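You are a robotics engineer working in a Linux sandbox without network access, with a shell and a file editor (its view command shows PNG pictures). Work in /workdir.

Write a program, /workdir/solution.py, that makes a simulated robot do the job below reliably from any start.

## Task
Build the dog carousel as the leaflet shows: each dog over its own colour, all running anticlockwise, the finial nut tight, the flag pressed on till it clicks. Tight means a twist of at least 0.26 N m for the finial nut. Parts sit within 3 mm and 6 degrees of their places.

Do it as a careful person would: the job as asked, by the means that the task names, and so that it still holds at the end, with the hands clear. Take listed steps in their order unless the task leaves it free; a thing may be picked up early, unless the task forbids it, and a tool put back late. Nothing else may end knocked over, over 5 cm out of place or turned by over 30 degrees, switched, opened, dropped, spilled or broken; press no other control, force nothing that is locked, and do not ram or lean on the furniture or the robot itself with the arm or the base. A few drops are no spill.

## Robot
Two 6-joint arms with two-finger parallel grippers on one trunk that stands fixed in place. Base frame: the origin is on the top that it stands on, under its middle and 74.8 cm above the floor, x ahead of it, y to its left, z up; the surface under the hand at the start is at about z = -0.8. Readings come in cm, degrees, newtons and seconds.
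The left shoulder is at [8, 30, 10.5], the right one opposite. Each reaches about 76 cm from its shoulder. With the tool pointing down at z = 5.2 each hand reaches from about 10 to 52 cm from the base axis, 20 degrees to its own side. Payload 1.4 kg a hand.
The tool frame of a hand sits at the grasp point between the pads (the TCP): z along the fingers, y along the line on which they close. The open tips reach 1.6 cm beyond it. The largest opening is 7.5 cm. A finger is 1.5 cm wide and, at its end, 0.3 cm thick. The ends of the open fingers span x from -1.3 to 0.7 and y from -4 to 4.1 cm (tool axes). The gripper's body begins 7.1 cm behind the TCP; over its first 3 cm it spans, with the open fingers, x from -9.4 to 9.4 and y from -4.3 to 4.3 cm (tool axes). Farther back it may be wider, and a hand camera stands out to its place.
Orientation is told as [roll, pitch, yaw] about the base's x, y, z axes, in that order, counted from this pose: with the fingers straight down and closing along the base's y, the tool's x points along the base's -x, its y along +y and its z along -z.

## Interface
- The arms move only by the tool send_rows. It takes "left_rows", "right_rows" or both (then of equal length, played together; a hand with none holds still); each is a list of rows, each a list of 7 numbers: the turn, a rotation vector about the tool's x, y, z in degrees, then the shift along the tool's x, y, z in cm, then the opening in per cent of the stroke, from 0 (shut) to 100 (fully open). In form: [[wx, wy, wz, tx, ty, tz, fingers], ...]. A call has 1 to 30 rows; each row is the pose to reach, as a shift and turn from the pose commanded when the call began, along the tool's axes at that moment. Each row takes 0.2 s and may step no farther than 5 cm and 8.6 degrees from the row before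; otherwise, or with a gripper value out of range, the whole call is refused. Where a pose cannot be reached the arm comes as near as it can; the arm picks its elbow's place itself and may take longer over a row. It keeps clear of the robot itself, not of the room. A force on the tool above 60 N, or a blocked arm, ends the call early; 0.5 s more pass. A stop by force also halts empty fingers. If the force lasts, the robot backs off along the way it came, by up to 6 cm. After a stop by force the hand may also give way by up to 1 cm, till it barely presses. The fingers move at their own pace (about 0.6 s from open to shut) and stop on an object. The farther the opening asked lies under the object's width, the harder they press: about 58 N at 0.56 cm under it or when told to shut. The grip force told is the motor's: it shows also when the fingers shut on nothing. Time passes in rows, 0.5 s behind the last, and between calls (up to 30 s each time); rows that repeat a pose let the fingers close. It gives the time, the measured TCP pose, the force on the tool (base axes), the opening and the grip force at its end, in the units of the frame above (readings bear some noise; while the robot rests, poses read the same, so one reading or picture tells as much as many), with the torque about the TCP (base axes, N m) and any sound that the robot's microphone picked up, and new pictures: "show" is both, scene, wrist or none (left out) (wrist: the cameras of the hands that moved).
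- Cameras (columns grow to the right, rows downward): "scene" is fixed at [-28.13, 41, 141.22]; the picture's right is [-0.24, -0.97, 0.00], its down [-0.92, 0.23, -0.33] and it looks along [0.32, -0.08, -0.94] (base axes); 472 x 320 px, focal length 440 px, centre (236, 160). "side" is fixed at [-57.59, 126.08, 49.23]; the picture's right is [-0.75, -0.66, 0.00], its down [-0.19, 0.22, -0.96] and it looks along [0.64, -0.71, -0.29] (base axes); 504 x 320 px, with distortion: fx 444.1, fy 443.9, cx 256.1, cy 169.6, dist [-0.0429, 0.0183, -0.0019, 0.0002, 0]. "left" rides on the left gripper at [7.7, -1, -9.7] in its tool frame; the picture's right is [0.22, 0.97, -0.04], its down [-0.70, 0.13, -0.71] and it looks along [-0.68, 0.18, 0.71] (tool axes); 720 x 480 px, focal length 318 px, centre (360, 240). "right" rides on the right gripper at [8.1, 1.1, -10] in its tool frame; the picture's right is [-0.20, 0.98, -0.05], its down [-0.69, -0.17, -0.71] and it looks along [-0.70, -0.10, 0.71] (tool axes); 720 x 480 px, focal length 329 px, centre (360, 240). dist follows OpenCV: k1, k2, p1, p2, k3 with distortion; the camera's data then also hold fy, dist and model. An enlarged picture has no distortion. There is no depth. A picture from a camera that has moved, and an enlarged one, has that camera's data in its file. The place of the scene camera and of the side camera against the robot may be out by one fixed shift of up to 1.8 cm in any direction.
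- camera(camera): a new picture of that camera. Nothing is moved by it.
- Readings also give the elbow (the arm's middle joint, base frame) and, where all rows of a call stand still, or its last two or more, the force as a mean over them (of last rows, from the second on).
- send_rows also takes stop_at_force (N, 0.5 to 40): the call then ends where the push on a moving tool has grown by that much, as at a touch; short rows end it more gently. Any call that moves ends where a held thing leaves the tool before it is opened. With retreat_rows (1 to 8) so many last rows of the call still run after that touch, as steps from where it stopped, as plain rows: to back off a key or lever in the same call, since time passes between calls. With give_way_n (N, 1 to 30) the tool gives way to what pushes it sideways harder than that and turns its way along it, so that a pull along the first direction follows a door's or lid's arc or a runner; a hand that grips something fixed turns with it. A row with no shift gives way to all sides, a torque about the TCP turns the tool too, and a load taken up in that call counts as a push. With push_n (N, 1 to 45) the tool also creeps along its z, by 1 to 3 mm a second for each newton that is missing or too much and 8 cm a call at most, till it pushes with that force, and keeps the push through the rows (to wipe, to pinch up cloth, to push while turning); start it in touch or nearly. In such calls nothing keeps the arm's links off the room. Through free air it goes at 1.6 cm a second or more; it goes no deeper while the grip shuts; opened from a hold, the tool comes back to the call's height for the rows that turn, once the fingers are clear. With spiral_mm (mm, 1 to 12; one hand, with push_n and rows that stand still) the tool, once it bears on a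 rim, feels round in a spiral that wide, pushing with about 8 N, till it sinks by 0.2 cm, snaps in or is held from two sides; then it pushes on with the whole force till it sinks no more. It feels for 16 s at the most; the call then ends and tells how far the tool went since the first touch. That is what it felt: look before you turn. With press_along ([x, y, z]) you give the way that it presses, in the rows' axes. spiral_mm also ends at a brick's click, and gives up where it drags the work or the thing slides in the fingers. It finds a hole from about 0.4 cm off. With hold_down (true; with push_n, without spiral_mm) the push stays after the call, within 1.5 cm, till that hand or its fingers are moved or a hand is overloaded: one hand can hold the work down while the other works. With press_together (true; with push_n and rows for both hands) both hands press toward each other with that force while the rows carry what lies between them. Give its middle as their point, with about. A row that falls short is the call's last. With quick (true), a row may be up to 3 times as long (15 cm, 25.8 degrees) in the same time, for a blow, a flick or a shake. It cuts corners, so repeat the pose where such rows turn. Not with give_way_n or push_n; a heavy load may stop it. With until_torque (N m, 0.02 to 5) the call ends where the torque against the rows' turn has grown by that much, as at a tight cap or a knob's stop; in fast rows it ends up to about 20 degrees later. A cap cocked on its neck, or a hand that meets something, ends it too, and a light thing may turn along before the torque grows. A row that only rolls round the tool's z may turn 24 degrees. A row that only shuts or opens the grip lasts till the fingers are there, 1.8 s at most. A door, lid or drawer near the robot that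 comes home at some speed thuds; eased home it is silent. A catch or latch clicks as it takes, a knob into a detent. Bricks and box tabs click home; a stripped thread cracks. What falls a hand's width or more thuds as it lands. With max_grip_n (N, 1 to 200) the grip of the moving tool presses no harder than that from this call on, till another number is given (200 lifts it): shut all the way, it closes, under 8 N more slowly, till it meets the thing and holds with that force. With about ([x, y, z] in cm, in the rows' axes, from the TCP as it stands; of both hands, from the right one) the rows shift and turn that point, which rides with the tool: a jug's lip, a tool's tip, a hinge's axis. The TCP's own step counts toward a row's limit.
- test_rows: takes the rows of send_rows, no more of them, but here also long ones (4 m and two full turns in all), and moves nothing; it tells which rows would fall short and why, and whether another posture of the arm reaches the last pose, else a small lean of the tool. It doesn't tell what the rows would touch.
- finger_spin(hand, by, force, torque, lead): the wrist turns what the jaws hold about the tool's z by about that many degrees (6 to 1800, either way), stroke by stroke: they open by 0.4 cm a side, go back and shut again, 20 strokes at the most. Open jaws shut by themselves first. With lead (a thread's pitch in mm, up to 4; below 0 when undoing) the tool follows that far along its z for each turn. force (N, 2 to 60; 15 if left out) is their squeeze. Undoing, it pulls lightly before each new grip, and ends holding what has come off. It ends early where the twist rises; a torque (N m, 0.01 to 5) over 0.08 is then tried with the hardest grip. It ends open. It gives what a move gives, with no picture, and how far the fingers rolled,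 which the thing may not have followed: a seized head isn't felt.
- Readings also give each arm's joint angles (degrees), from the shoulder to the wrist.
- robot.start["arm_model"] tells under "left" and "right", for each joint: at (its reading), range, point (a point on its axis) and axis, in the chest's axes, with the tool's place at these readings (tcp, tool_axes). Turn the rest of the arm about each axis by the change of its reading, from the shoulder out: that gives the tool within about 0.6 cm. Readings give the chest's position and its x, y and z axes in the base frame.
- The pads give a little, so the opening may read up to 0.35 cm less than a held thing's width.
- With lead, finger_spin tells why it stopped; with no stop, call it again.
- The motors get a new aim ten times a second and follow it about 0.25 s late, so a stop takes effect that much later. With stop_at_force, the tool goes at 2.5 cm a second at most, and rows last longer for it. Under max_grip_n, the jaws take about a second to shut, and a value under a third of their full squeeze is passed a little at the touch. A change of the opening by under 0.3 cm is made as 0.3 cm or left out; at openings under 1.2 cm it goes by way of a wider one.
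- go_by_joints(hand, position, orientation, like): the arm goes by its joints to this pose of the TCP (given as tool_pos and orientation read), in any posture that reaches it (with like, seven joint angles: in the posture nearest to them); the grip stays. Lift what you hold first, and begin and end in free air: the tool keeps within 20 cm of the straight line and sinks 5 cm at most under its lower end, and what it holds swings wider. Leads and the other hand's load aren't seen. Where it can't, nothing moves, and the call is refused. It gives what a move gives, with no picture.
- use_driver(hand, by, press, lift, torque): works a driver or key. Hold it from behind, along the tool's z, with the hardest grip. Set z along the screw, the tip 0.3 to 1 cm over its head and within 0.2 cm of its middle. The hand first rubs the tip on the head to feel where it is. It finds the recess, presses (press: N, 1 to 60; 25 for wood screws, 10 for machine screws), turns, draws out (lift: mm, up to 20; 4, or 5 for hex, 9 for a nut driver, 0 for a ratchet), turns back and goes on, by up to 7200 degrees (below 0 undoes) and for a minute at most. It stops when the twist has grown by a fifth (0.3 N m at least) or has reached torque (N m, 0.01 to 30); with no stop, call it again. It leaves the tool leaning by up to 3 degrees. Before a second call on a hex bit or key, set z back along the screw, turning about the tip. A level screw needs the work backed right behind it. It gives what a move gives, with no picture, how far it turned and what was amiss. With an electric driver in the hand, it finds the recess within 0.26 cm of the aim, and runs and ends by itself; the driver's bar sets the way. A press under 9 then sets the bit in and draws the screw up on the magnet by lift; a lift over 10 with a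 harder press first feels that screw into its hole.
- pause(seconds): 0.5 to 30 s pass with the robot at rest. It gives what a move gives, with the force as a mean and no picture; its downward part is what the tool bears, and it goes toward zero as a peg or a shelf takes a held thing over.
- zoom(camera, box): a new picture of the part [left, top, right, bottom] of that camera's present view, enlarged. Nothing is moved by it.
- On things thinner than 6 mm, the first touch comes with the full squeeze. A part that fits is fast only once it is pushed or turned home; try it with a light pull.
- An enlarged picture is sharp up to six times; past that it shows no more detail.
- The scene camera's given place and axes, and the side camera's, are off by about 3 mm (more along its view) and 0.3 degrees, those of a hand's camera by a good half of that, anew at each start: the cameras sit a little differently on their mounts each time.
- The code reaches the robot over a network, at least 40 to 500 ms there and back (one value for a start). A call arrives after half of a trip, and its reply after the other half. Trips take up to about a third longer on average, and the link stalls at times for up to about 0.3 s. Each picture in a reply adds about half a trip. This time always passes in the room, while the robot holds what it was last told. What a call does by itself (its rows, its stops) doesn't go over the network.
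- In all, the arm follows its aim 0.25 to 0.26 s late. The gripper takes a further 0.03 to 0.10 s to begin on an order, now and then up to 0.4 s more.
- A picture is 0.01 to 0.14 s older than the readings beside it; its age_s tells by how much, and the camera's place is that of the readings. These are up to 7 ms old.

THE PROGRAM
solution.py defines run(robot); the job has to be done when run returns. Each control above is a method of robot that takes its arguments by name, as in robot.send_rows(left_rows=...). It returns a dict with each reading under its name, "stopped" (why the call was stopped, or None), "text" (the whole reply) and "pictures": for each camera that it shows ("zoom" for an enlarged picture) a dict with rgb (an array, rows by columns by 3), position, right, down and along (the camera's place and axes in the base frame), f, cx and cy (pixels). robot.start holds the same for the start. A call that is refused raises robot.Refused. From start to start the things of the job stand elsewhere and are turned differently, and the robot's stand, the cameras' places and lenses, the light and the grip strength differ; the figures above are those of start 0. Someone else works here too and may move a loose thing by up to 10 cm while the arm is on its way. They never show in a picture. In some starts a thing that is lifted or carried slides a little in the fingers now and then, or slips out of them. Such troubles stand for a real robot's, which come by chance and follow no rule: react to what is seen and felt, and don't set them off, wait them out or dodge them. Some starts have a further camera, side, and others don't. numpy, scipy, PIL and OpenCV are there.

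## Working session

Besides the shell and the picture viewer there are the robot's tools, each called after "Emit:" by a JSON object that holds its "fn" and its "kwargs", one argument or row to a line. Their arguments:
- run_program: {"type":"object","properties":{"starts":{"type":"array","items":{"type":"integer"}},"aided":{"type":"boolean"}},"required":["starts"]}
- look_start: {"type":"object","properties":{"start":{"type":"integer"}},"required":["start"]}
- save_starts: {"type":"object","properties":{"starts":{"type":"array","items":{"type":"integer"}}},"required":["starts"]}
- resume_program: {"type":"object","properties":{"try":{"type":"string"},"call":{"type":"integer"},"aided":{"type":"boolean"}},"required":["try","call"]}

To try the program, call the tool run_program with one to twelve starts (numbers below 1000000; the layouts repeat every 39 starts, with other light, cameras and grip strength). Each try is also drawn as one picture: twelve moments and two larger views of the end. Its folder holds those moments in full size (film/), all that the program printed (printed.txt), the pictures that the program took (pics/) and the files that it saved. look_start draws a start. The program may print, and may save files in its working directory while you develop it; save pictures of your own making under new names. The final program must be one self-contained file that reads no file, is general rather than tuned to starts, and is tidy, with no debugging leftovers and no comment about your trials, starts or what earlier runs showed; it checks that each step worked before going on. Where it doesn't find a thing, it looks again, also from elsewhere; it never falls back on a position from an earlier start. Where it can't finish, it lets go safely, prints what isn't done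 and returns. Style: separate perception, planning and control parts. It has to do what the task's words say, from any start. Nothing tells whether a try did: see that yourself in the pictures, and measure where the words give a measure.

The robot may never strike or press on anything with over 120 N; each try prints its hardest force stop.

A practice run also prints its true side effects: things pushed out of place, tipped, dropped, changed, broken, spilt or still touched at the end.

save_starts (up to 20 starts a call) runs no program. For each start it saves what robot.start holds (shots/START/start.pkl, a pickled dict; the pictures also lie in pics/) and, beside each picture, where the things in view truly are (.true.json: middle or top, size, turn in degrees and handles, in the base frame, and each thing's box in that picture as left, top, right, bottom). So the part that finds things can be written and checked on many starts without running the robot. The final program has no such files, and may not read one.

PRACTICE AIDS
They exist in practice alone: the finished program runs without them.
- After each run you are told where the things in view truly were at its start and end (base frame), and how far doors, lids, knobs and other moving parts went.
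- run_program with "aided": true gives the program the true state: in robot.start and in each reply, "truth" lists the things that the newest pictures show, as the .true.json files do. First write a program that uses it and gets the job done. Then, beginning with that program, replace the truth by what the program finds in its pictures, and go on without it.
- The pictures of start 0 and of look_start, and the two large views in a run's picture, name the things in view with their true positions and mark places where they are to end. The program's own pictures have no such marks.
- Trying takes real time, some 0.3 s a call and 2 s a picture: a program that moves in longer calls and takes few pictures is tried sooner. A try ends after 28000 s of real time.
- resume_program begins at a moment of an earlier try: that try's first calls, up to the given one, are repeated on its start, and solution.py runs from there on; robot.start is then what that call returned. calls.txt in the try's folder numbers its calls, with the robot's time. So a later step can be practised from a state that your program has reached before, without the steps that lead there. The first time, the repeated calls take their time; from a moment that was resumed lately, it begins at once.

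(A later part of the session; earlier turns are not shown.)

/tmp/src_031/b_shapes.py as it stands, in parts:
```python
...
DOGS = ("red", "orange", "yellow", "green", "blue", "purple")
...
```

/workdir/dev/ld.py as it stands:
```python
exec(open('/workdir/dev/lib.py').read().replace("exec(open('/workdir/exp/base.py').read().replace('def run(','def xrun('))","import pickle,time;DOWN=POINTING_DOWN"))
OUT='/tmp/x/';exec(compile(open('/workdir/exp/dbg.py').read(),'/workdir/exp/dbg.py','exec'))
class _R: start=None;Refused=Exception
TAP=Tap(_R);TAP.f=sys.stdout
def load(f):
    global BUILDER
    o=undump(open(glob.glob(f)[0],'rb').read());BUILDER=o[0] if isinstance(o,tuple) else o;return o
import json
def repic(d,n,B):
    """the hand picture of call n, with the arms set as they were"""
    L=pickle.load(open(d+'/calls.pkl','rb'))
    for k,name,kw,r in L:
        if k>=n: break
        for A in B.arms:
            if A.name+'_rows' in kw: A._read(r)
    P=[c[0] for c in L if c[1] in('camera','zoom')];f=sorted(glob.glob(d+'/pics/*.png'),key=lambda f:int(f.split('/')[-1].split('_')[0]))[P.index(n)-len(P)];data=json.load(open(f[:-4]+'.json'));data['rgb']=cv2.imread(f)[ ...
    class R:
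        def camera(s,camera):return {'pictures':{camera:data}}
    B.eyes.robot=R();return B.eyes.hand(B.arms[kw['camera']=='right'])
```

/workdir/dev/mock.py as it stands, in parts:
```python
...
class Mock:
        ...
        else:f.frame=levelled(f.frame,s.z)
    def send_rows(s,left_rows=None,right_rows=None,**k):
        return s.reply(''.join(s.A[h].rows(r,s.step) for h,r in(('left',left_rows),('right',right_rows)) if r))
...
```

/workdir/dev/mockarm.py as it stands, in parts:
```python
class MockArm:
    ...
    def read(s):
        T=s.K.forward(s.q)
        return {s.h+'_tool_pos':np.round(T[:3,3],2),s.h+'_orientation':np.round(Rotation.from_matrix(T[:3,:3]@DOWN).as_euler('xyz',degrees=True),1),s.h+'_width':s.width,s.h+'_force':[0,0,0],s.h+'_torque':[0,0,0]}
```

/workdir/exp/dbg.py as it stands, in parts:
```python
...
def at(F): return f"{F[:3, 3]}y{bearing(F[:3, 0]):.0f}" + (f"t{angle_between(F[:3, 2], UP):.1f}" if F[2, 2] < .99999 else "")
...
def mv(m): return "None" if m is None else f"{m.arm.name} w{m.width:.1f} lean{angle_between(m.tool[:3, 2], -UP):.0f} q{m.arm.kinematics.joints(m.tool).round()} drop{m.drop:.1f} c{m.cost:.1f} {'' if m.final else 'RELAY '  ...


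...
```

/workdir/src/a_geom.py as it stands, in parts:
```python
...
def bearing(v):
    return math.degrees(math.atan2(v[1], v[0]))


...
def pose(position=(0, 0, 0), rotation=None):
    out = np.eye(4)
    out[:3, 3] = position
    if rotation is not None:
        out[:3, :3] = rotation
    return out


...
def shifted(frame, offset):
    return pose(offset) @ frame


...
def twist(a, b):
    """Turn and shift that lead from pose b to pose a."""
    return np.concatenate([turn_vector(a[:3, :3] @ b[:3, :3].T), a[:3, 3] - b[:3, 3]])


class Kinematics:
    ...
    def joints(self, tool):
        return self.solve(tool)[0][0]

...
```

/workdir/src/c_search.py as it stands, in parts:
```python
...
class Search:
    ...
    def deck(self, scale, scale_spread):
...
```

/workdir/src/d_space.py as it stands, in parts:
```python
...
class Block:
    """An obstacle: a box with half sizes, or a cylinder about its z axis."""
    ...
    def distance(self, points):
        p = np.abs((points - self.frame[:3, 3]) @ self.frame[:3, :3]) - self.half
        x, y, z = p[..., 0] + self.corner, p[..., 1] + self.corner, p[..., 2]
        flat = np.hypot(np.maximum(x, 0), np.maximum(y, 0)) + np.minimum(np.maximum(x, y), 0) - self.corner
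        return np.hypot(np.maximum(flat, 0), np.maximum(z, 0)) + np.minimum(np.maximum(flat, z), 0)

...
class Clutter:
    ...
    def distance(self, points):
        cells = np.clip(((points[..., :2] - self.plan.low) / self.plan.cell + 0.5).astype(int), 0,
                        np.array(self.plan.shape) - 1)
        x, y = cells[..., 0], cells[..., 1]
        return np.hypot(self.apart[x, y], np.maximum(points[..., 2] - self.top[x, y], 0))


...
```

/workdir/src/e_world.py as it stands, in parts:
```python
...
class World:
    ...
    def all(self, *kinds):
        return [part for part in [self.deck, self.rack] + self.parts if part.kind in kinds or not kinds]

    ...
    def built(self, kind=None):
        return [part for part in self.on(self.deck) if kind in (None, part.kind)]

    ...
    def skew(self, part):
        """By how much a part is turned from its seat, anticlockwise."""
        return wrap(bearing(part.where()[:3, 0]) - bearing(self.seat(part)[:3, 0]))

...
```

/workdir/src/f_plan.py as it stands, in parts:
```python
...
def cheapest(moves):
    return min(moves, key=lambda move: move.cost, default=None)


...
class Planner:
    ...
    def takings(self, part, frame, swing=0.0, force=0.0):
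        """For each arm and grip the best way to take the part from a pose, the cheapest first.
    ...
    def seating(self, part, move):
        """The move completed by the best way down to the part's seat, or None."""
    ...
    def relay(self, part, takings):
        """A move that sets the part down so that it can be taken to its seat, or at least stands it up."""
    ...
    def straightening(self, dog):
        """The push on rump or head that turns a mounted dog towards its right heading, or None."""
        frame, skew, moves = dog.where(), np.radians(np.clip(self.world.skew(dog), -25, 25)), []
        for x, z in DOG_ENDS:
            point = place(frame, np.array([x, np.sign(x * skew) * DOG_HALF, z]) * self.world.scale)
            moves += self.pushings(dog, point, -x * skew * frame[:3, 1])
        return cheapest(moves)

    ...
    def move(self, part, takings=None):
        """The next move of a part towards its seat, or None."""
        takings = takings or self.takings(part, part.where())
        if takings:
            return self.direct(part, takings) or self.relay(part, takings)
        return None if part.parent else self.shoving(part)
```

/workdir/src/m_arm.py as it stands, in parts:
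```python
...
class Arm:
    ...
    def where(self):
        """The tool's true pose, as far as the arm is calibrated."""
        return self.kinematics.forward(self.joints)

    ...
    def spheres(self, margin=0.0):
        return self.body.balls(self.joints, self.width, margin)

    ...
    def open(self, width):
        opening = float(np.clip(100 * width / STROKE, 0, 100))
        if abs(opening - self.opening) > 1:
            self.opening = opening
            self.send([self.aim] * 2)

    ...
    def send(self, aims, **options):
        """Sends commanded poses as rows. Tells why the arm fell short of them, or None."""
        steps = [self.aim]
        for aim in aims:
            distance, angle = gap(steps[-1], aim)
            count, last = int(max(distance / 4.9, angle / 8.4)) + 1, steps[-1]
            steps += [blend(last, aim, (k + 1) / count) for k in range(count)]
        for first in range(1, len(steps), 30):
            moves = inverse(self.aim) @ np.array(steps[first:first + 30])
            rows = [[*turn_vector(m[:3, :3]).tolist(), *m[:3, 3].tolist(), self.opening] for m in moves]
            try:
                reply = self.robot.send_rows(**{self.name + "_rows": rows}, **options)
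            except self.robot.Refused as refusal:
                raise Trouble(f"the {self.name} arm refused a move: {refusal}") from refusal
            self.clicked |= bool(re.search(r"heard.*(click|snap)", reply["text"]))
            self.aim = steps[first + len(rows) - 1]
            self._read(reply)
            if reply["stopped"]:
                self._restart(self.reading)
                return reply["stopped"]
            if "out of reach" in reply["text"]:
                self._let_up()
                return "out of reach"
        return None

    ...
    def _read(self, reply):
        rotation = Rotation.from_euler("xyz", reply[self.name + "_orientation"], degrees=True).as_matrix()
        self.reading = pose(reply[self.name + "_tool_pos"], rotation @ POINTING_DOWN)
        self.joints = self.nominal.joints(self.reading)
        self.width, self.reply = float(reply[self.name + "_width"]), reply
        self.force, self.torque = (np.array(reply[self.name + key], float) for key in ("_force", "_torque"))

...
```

View /workdir/v/b.png

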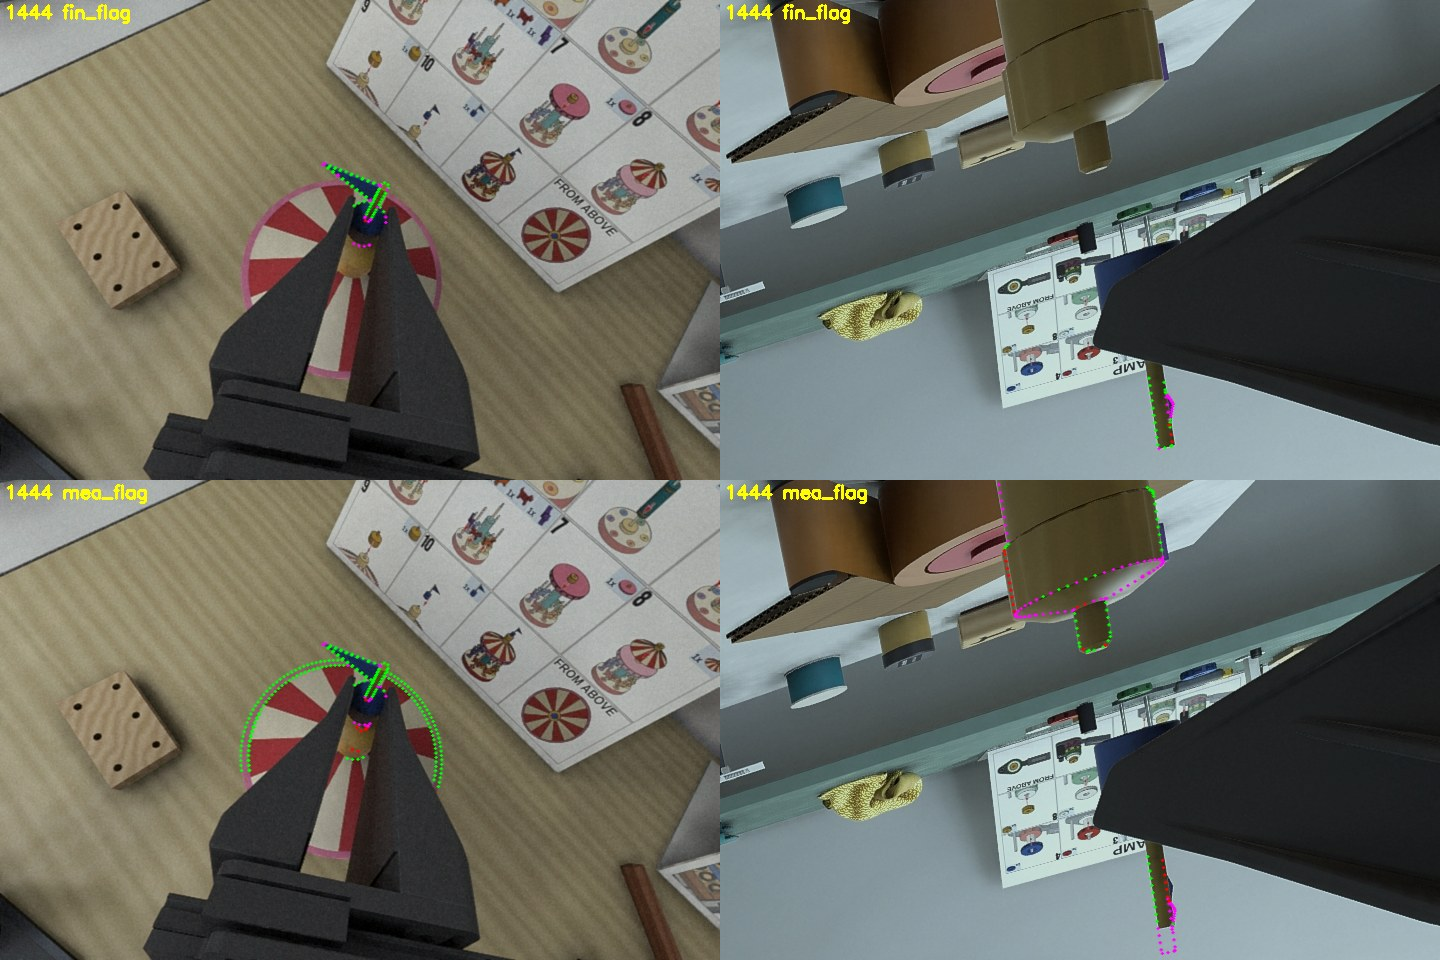

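View /workdir/runs/032_start21/film.png

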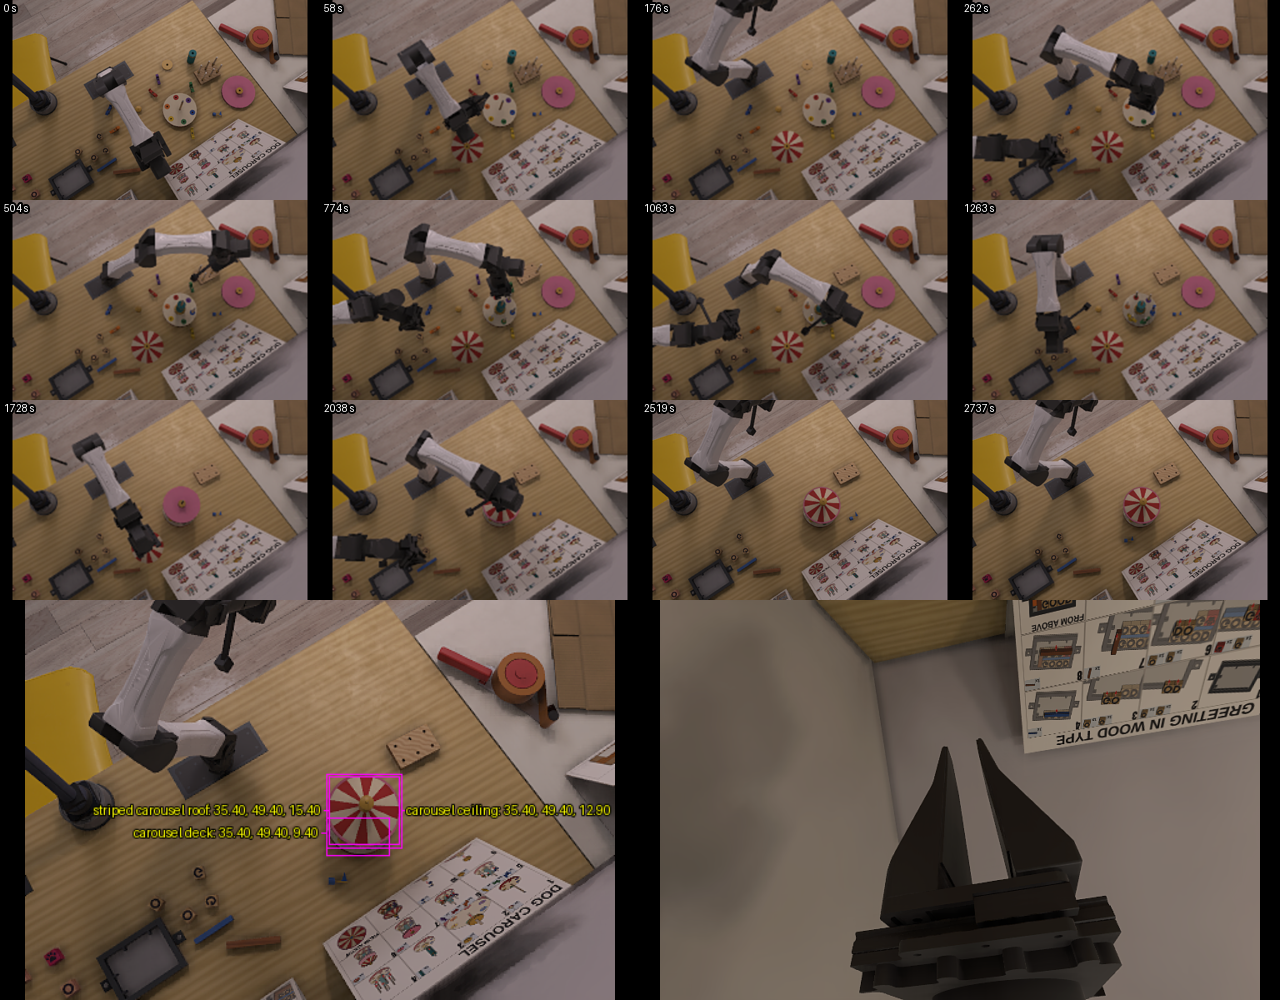

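```bash
cd /workdir && cat src/c_search.py
```

```text
# ======================================================================================
# Perception: searching the table
# ======================================================================================

class Plan:
    """A grid over the table onto which a picture can be laid as seen from above."""

    def __init__(self, picture, low, high, cell):
        self.picture, self.low, self.cell = picture, np.array(low, float), cell
        self.shape = tuple(np.ceil((np.array(high) - self.low) / cell).astype(int))

    def lay(self, image, z):
        corners = np.float32([[0, 0], [0, 50], [50, 0], [50, 50]])
        pixels = self.picture.project(self.point(corners[:, ::-1], z))[0]
        warp = cv2.getPerspectiveTransform(corners, np.float32(pixels))
        return cv2.warpPerspective(np.float32(image), warp, self.shape[::-1], flags=cv2.WARP_INVERSE_MAP | 1)

    def point(self, index, z):
        return np.insert(self.low + np.asarray(index, float) * self.cell, 2, z, axis=-1)

    def fetched(self, layer, offset):
        """The layer's values at a fixed offset from each cell."""
        shift = np.float32([[1, 0, -offset[1] / self.cell], [0, 1, -offset[0] / self.cell]])
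        return cv2.warpAffine(layer, shift, self.shape[::-1], flags=cv2.INTER_NEAREST)

    def blurred(self, layer, width):
        return cv2.GaussianBlur(layer, (0, 0), width / self.cell)

    def peaks(self, scores, angles, z, count):
        """The best few separate poses, from one score layer for each angle."""
        best, angle = np.full(self.shape, -np.inf, np.float32), np.zeros(self.shape, np.float32)
        for score, own in zip(scores, angles):
            angle[score > best] = own
            best = np.maximum(best, score)
        for _ in range(count):
            at = np.unravel_index(best.argmax(), self.shape)
            yield pose(self.point(at, z)) @ spin(angle[at])
            cv2.circle(best, (int(at[1]), int(at[0])), int(3 / self.cell), -1e9, -1)


def disc(radius):
    return cv2.getStructuringElement(cv2.MORPH_ELLIPSE, (2 * int(radius) + 1,) * 2)


def stitched(whole, tiles, factor):
    """The data of one large picture made of a camera's whole view and enlarged parts of it."""
    rgb = cv2.resize(np.float32(whole["rgb"]), None, fx=factor, fy=factor, interpolation=cv2.INTER_LINEAR)
    out = {**whole, "rgb": rgb, **{key: whole[key] * factor for key in ("f", "cx", "cy")}}
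    for tile in tiles:
        k = out["f"] / tile["f"]
        x, y = (out[key] - 0.5 - k * (tile[key] - 0.5) for key in ("cx", "cy"))
        patch, warp = np.float32(tile["rgb"]), np.float32([[k, 0, x], [0, k, y]])
        under = cv2.warpAffine(rgb, warp, patch.shape[1::-1], flags=cv2.WARP_INVERSE_MAP)
        patch *= np.median((under[::4, ::4] + 1) / (patch[::4, ::4] + 1), (0, 1))
        cv2.warpAffine(patch, warp, rgb.shape[1::-1], rgb, borderMode=cv2.BORDER_TRANSPARENT)
    return out


def rack_figures(frame, scale, links, holes):
    poles = [Figure("pole", frame @ pose(hole * scale), scale, links) for hole in holes]
    return [Figure("rack", frame, scale, links)] + poles


def alike(name):
    """Bit mask of the paints that may be mistaken for this one."""
    def near(a, b):
        if "stripes" in (a, b):
            return a == b or any(near(a if b == "stripes" else b, other) for other in ("red", "cream"))
        (hue, coloured, _), (other_hue, other_coloured, _) = PAINTS[a], PAINTS[b]
        return abs(wrap(hue - other_hue)) < 45 if coloured and other_coloured else coloured == other_coloured
    return sum(1 << PAINT[other] for other in PAINTS if near(name, other))


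class Search:
    """Looks for things in one picture of the table."""

    def __init__(self, picture, table, low, high, hidden=None):
        self.picture, self.table, self.low, self.high = picture, table, low, high
        self.eye = picture.now()[:3, 3]
        self.sharpness = picture.f / min(picture.project(picture.on_level(picture.size / 2, table))[1], 4 * self.eye[2])
        self.colours = picture.colours(cv2.GaussianBlur(picture.rgb, (0, 0), 0.8))
        value = np.float32(self.colours[2])
        coarse = cv2.resize(value, None, fx=1 / self.sharpness, fy=1 / self.sharpness, interpolation=cv2.INTER_AREA)
        dull = ramp(value / cv2.resize(ndimage.median_filter(coarse, 13) + 0.01, value.shape[::-1]), 1.35, 1.15)
        self.likeness = functools.cache(lambda name: np.float32(picture.palette.likeness(PAINT[name], *self.colours, dull)))
        self.taken = np.zeros(picture.rgb.shape[:2], np.int32) if hidden is None else -np.int32(hidden)
        self.known, self.walls = [], []

    def like(self, name):
        """How well each pixel suits a paint that no known thing accounts for."""
        return self.likeness(name) * (self.taken & alike(name) == 0)

    def take(self, figures):
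        """Marks things as known, so that nothing else is taken for them."""
        for figure in figures:
            self.known.append(Figure(figure.kind, figure.now(), figure.size(), fitted=False))
            pixels, depth = self.picture.project(place(figure.now(), outline_points(figure.kind) * figure.size()))
            low, high = np.clip([pixels.min(0) - 6, pixels.max(0) + 7], 0, self.picture.size).astype(int)
            grid = np.mgrid[low[0]:high[0]:2, low[1]:high[1]:2].reshape(2, -1).T
            paints = cast([figure], self.eye, self.picture.rays(grid))[1]
            for paint in np.unique(paints[paints != NOTHING]) if depth.min() > 2 else []:
                patch = np.zeros((high - low)[::-1], np.uint8)
                patch[tuple((grid[paints == paint] - low).T[::-1])] = 1
                patch = cv2.dilate(patch, disc(max(2, 0.35 * self.sharpness)))
                self.taken[low[1]:high[1], low[0]:high[0]] |= np.int32(patch) << paint

    def deck(self, scale, scale_spread):
        plan, z = Plan(self.picture, self.low, self.high, 0.4), self.table + DECK_TOP
        layers = {name: plan.blurred(plan.lay(self.like(name), z), 0.5) for name in DOGS}
        angles = range(0, 360, 8)
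        scores = (sum(np.sqrt(plan.fetched(layers[name], RING * scale * heading(angle + 60 * k)) + 1e-4)
                      for k, name in enumerate(DOGS)) for angle in angles)
        decks = [Figure("deck", frame, scale, [Link(frame[:3, 3], [0, 0, 4, 0.4, 0.4, 0, scale_spread])])
                 for frame in plan.peaks(scores, angles, self.table, 3)]
        for deck in decks:
            Fit([self.picture], [deck]).explore(3, 300).refine((5, 3, 2.5))
        deck = max(decks, key=Figure.support)
        return deck if deck.support() > 0.45 else None

    def leaflets(self, deck):
        """Blocks for the sheet that leans behind the deck and for those beside it, found by their lower edges."""
        plan = Plan(self.picture, deck[:2] - 80, deck[:2] + 80, 0.5)
        _, saturation, value = self.colours
        pale = ramp(saturation / hue_of(self.picture.palette.table)[1], 0.7, 0.4) * ramp(value, 0.4, 0.7)
        layers = plan.lay(np.dstack([pale, self._table_like()]), self.table)
        found = []
        for angle in range(-40, 41, 2):
            square = cv2.warpAffine(layers, cv2.getRotationMatrix2D((160, 160), angle, 1), (320, 320),
                                    flags=cv2.WARP_INVERSE_MAP | cv2.INTER_LINEAR)
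            edge = cv2.blur(square[179:222, :, 0] * square[174:217, :, 1], (72, 1), borderType=cv2.BORDER_CONSTANT)
            found += [(edge[row, column], angle, row / 2 + 8.2, column / 2 - 80)
                      for column, row in enumerate(edge.argmax(0))]
        own = max(edge for edge in found if abs(edge[3]) < 14)
        beside = [max((edge for edge in found if side * (edge[3] - own[3]) > 38 and abs(edge[1] - own[1]) <= 8))
                  for side in (-1, 1)]
        frames = [pose(deck) @ spin(angle) @ pose([far, aside, 0], turn([0, 26, 0]))
                  for _, angle, far, aside in [own] + [edge for edge in beside if edge[0] > 0.25]]
        self.walls = [Block(frame @ pose([2, 0, 15]), [2, 22, 15]) for frame in frames]
        return self.walls

    def clutter(self):
        """Whatever else lies about."""
        value = np.float32(self.colours[2])
        reach = disc(max(1, 0.2 * self.sharpness))
        odd = ~self._table_like() | (cv2.erode(value, reach) < 0.55 * cv2.dilate(value, reach))
        odd &= cv2.dilate(np.uint8(self.taken != 0), disc(0.7 * self.sharpness)) == 0
        plan = Plan(self.picture, self.low, self.high, 0.5)
        return Clutter(plan, plan.blurred(plan.lay(odd, self.table + 1.0), 0.5) > 0.35, self.table)

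    def _table_like(self):
        hue, saturation, _ = self.colours
        own_hue, own, _ = hue_of(self.picture.palette.table)
        return (np.abs(wrap(hue - own_hue)) * own < 6) & (saturation > 0.45 * own) & (saturation < own + 0.22)

    def _bands(self):
        """Thin white and thin gold streaks, as on the poles."""
        reach = disc(0.8 * self.sharpness)
        return (cv2.morphologyEx(np.float32(-self.colours[1]), cv2.MORPH_TOPHAT, reach) * self.like("white"),
                cv2.morphologyEx(self.like("gold"), cv2.MORPH_TOPHAT, reach))

    def rack(self, scale, holes):
        """The rack, found by the poles that stand in the given holes."""
        plan = Plan(self.picture, self.low, self.high, 0.2)
        white, gold = (plan.blurred(sum(plan.lay(layer, self.table + z * scale) for z in np.arange(4, 12.2, 0.45)),
                                    0.15) for layer in self._bands())
        pole = np.sqrt(white * np.sqrt(gold + 0.3) + 1e-6)
        angles = np.arange(0, 180 if len(holes) == len(RACK_HOLES) else 360, 4)
        scores = (sum(plan.fetched(pole, hole) for hole in place(spin(angle), holes * scale))
                  for angle in angles)
        racks = [rack_figures(frame, scale, [Link(frame[:3, 3], [0, 0, 2, 0.2, 0.2, 0])], holes)
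                 for frame in plan.peaks(scores, angles, self.table, 12) if self._open(frame[:3, 3])][:4]
        for figures in racks:
            Fit([self.picture], figures + self.known).refine((4, 2.5))
        best = max(racks, key=support_of, default=[])
        return best[0] if support_of(best) > 0.15 else None

    def part(self, kind, scale, level, shunned=(), last=None):
        """The loose part of this kind as a fitted figure, or None. It lies at level, most likely near last."""
        spots = self._spots(kind, level, shunned)
        near = [spot for spot in spots if last is not None and norm(self.picture.on_level(spot, level)[:2] - last[:2, 3]) < 13]
        return self._best(kind, scale, near[:4], level) or self._best(kind, scale, spots[:6], level)

    def guesses(self, kind, scale, spots, level):
        """Scores and poses that the part may have at these pixels, the best first."""
        return sorted((guess for spot in spots for guess in self._guesses(kind, scale, spot, level)), key=lambda g: -g[0])

    def _best(self, kind, scale, spots, level):
        guesses = self.guesses(kind, scale, spots, level)
        best = None
        for score, frame in guesses[:5]:
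            if score > max(0.2, guesses[0][0] - 0.2):
                figure = Figure(kind, frame, scale, [sliding(kind, frame, scale, 6, 0.3)])
                Fit([self.picture], [figure] + self.known).refine((5, 3, 2.5))
                figure.merit = score + figure.support()
                if figure.support() > 0.3 and figure.found > 10 and figure.merit > (best.merit if best else 0.95):
                    best = figure
        return best

    def _open(self, point):
        """Whether a point lies in the searched area with no leaflet before it."""
        sight = point + unit(self.eye - point) * np.arange(0.0, 40.0)[:, None]
        return (((point[:2] > self.low) & (point[:2] < self.high)).all()
                and all(wall.distance(sight).min() > -0.5 for wall in self.walls))

    def _spots(self, kind, level, shunned):
        """Pixels in the middle of patches that have the part's colour and about its size."""
        shrink = min(1.0, 3.0 / self.sharpness)
        size = SHAPES[kind][0][0].bound * (1.8 if kind == "flag" else 1.0) * self.sharpness * shrink

        def blurred(layer, share):
            small = cv2.resize(layer, None, fx=shrink, fy=shrink, interpolation=cv2.INTER_AREA)
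            return cv2.GaussianBlur(small, (0, 0), share * size)

        like = self.like(MAIN_PAINT[kind]) ** 2
        if kind == "pole":
            white, gold = (cv2.GaussianBlur(layer, (0, 0), 0.5 * self.sharpness) for layer in self._bands())
            like = np.sqrt(white * (gold + 0.01))
        answer = blurred(like, 0.45) - blurred(like, 1.0)
        rows, columns = np.nonzero((answer == cv2.dilate(answer, disc(size / 2))) & (answer > 0.1 * answer.max()))
        spots = (np.stack([columns, rows], 1)[np.argsort(-answer[rows, columns])[:60]] + 0.5) / shrink
        return [spot for spot, point in zip(spots, self.picture.on_level(spots, level + 1.0))
                if self._open(point) and all(norm(point[:2] - other[:2, 3]) > 2.5 for other in shunned)]

    def _guesses(self, kind, scale, spot, level):
        """Scores and poses of the part's likeness laid over a spot, for every way that it may lie."""
        bound = np.linalg.norm(outline_points(kind) - middle_of(kind), axis=1).max()
        half, free = (30, 18) if kind == "pole" else (20, 10)
        step = 1.4 * bound * self.picture.f / self.picture.project(self.picture.on_level(spot, level))[1] / half
        grid = np.float32(spot + step * np.stack(np.mgrid[-half - free:half + free + 1,
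                                                          -half - free:half + free + 1][::-1], -1))
        taken = cv2.remap(np.float32(self.taken), grid, None, cv2.INTER_NEAREST).astype(int)
        window = functools.cache(lambda name: cv2.remap(self.likeness(name), grid, None, 1) * (taken & alike(name) == 0))
        rays = self.picture.rays(grid[free:-free, free:-free]).reshape(-1, 3)

        def amount(name, mask):
            return cv2.matchTemplate(window(name), np.float32(mask), cv2.TM_CCORR)

        for rest in rests(kind):
            height = level + place(rest, middle_of(kind))[2] * scale
            doubt = 0.0 if rest[2, 2] > 0.95 or kind in ("flag", "pole") else 0.12 if rest[2, 2] > -0.5 else 0.25
            found = []
            for angle in [0] if is_round(kind, rest) else range(0, 360, 4 if kind == "pole" else 15):
                frame = pose([*self.picture.on_level(spot, height)[:2], level]) @ spin(angle) @ scaled(rest, scale)
                paints = cast([Figure(kind, frame, scale)], self.eye, rays)[1].reshape(2 * half + 1, -1)
                body = np.uint8(paints != NOTHING)
                ring = cv2.dilate(body, disc(6)) - cv2.dilate(body, disc(1))
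                score = sum(amount(list(PAINTS)[p], paints == p) for p in np.unique(paints[body > 0])) / body.sum()
                score -= amount(MAIN_PAINT[kind], ring) / math.sqrt(ring.sum() * body.sum()) + doubt
                y, x = np.unravel_index(score.argmax(), score.shape)
                shift = self.picture.on_level(grid[y + half, x + half], height) - self.picture.on_level(spot, height)
                found.append((float(score[y, x]), shifted(frame, shift)))
            yield from (guess for k, guess in enumerate(found)
                        if guess[0] >= max(found[k - 1][0], found[(k + 1) % len(found)][0]))
```

```bash
cd /workdir && cat > /tmp/a3.py <<'E'
exec(open('/workdir/dev/ld.py').read())
seen=set()
for d in sorted(glob.glob('runs/03[012]_*'),reverse=True):
    s=d.split('start')[1]
    if s in seen or not glob.glob(d+'/k*_foot.pk'): continue
    seen.add(s)
    B=load(sorted(glob.glob(d+'/k*_foot.pk'))[0])
    print(s,*[f"{b.frame[:3,3].round().astype(int)}y{bearing(b.frame[:3,1])-90:.0f}{b.half.round().astype(int)}" for b in B.world.fixtures])
E
export OMP_NUM_THREADS=1; python3 /tmp/a3.py | sed -E 's/ +/ /g;s/\[ /[/g'
```

```text
7 [64 6 13]y-8[2 22 15] [56 -47 13]y-8[2 22 15]
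21 [60 53 13]y0[2 22 15]
2 [62 4 13]y2[2 22 15] [63 -36 13]y0[2 22 15]
19 [62 1 13]y-32[2 22 15] [33 -40 13]y-38[2 22 15] [90 70 13]y-24[2 22 15]
18 [67 27 13]y-12[2 22 15] [55 -25 13]y-12[2 22 15] [86 81 13]y-18[2 22 15]
17 [62 11 13]y-10[2 22 15]
16 [64 12 13]y-14[2 22 15] [55 -25 13]y-12[2 22 15] [82 66 13]y-22[2 22 15]
15 [61 -3 13]y4[2 22 15] [63 -55 13]y6[2 22 15] [63 57 13]y6[2 22 15]
13 [61 44 13]y-4[2 22 15] [56 -9 13]y0[2 22 15] [75 117 13]y-6[2 22 15]
12 [64 3 13]y0[2 22 15] [57 -40 13]y4[2 22 15] [72 71 13]y0[2 22 15]
0 [58 37 13]y4[2 22 15] [55 -11 13]y0[2 22 15] [78 78 13]y-4[2 22 15]
8 [62 21 13]y2[2 22 15] [60 -31 13]y2[2 22 15]
6 [59 6 13]y-6[2 22 15] [55 -34 13]y-8[2 22 15]
4 [62 -11 13]y-10[2 22 15] [53 -49 13]y-6[2 22 15]
3 [69 51 13]y-6[2 22 15] [57 -11 13]y-10[2 22 15]
14 [63 6 13]y0[2 22 15] [58 -36 13]y-4[2 22 15] [48 60 13]y8[2 22 15]
11 [62 9 13]y4[2 22 15] [61 -46 13]y2[2 22 15] [42 70 13]y12[2 22 15]
10 [63 -2 13]y-2[2 22 15] [60 -39 13]y0[2 22 15]
5 [59 0 13]y-10[2 22 15] [47 -60 13]y-4[2 22 15]
1 [59 50 13]y4[2 22 15] [63 -9 13]y8[2 22 15] [42 128 13]y8[2 22 15]
```

```bash
cd /workdir && cp -r src /tmp/src_032 && cat > /tmp/a4.py <<'E'
exec(open('/workdir/dev/ld.py').read())
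B=load('runs/032_start17/k1452_flag.pk');P=B.planner;W=B.world;f=W.all('flag')[0]
m=replace(B.move,hold=f.frame,cost=0.)
print(twist(f.frame,B.move.hold),f.frame[:3,3],B.move.hold[:3,3],len(f.failures))
f.failures=[]
print(mv(P.seating(f,m)),mv(P.seating(f,B.move)),mv(P.relay(f,[m])),mv(P.relay(f,[B.move])))
B=load('runs/032_start16/k0899_trim.pk');P=B.planner;W=B.world
print(at(W.deck.where()))
for c in DOGS:
    d=W.built(c)[0];print(c,at(d.where()),round(W.skew(d),1),mv(P.straightening(d)),'|',mv(cheapest(P.takings(d,d.where()))))
B=load('runs/032_start21/k0088_foot.pk');W=B.world
wall=W.fixtures[0];guess=Block(shifted(wall.frame@pose([0,-60,0]),[-6,0,0]),[2,38,15]);out=[]
for n,name,kw,r in pickle.load(open('runs/032_start21/calls.pkl','rb')):
    if name=='send_rows':
        A=B.arms['right_rows' in kw];A._read(r);s=A.spheres();out.append(((guess.distance(s[:,:3])-s[:,3]).min().round(1),n,A.name,A.joints.round(),A.where()[:3,3].round(),A.force))
for o in sorted(out,key=lambda o:o[0])[:8]:print(*o)
E
export OMP_NUM_THREADS=1; python3 /tmp/a4.py | sed -E 's/ +/ /g;s/\[ /[/g'
```

```text
[3.12 -0.48 -1.43 0.27 -0.06 -0.62] [-0.64 -0.06 1.03] [-0.92 0. 1.65] 2
None left w1.5 lean28 q[4. 18. 109. 24. 72. -36.] drop0.0 c3.4 None left w1.5 lean28 q[4. 18. 109. 24. 72. -36.] drop0.0 c3.5 RELAY [21.57 5.05 1.18]y-165t90.0
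[41.71 20.73 0.4 ]y174
red [36.24 21.29 4.01]y-105t1.4 -9.5 right w0.0 lean50 q[62. 33. 88. 7. 94. -1.] drop0.0 c0.0 PUSH [0.3 -0.08 0. ] | None
orange [38.48 16.28 4. ]y-27t0.9 8.8 left w0.0 lean35 q[42. 0. 130. 26. 113. -53.] drop0.0 c0.3 PUSH [0.1 0.19 0. ] | None
yellow [43.98 15.72 4.01]y24t1.2 -0.2 right w0.0 lean65 q[44. 37. 94. -16. 77. 20.] drop0.0 c0.2 PUSH [-0. 0.01 0. ] | None
green [47.09 20.33 3.99]y96t2.2 12.2 None | None
blue [44.87 25.29 3.98]y145t2.4 0.4 left w0.0 lean20 q[-9. 36. 78. 72. 71. 81.] drop0.0 c1.0 PUSH [-0.01 -0.01 0. ] | None
purple [39.56 25.79 3.99]y-148t0.4 7.6 left w0.0 lean35 q[-11. 3. 124. 29. 69. 26.] drop0.0 c0.3 PUSH [0.1 -0.16 -0. ] | None
-3.9 56 right [22. 50. 43. 54. 44. -54.] [55. -0. 11.] [-17.3 -5. -5.2]
-2.8 1004 right [37. 54. 51. -16. 45. -72.] [59. 20. 23.] [-0.8 -0.2 2.5]
-2.7 21 left [16. 40. 48. 71. 131. 99.] [58. 24. 17.] [-4.5 1.3 -1.3]
-2.5 363 right [43. 55. 51. -14. 44. -71.] [53. 26. 21.] [-6.6 -5.7 1.2]
-2.4 549 right [43. 55. 51. -14. 45. -71.] [54. 25. 21.] [-11.1 -9.9 -1.4]
-1.9 1626 left [20. 43. 68. 80. 142. -104.] [52. 30. 13.] [4.5 -2.4 0.4]
-1.9 1628 left [20. 43. 68. 81. 142. -104.] [52. 30. 13.] [2.2 -1.1 1.5]
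-1.9 1650 left [20. 43. 68. 80. 142. -104.] [52. 30. 13.] [-3.6 2.2 -0.2]
```

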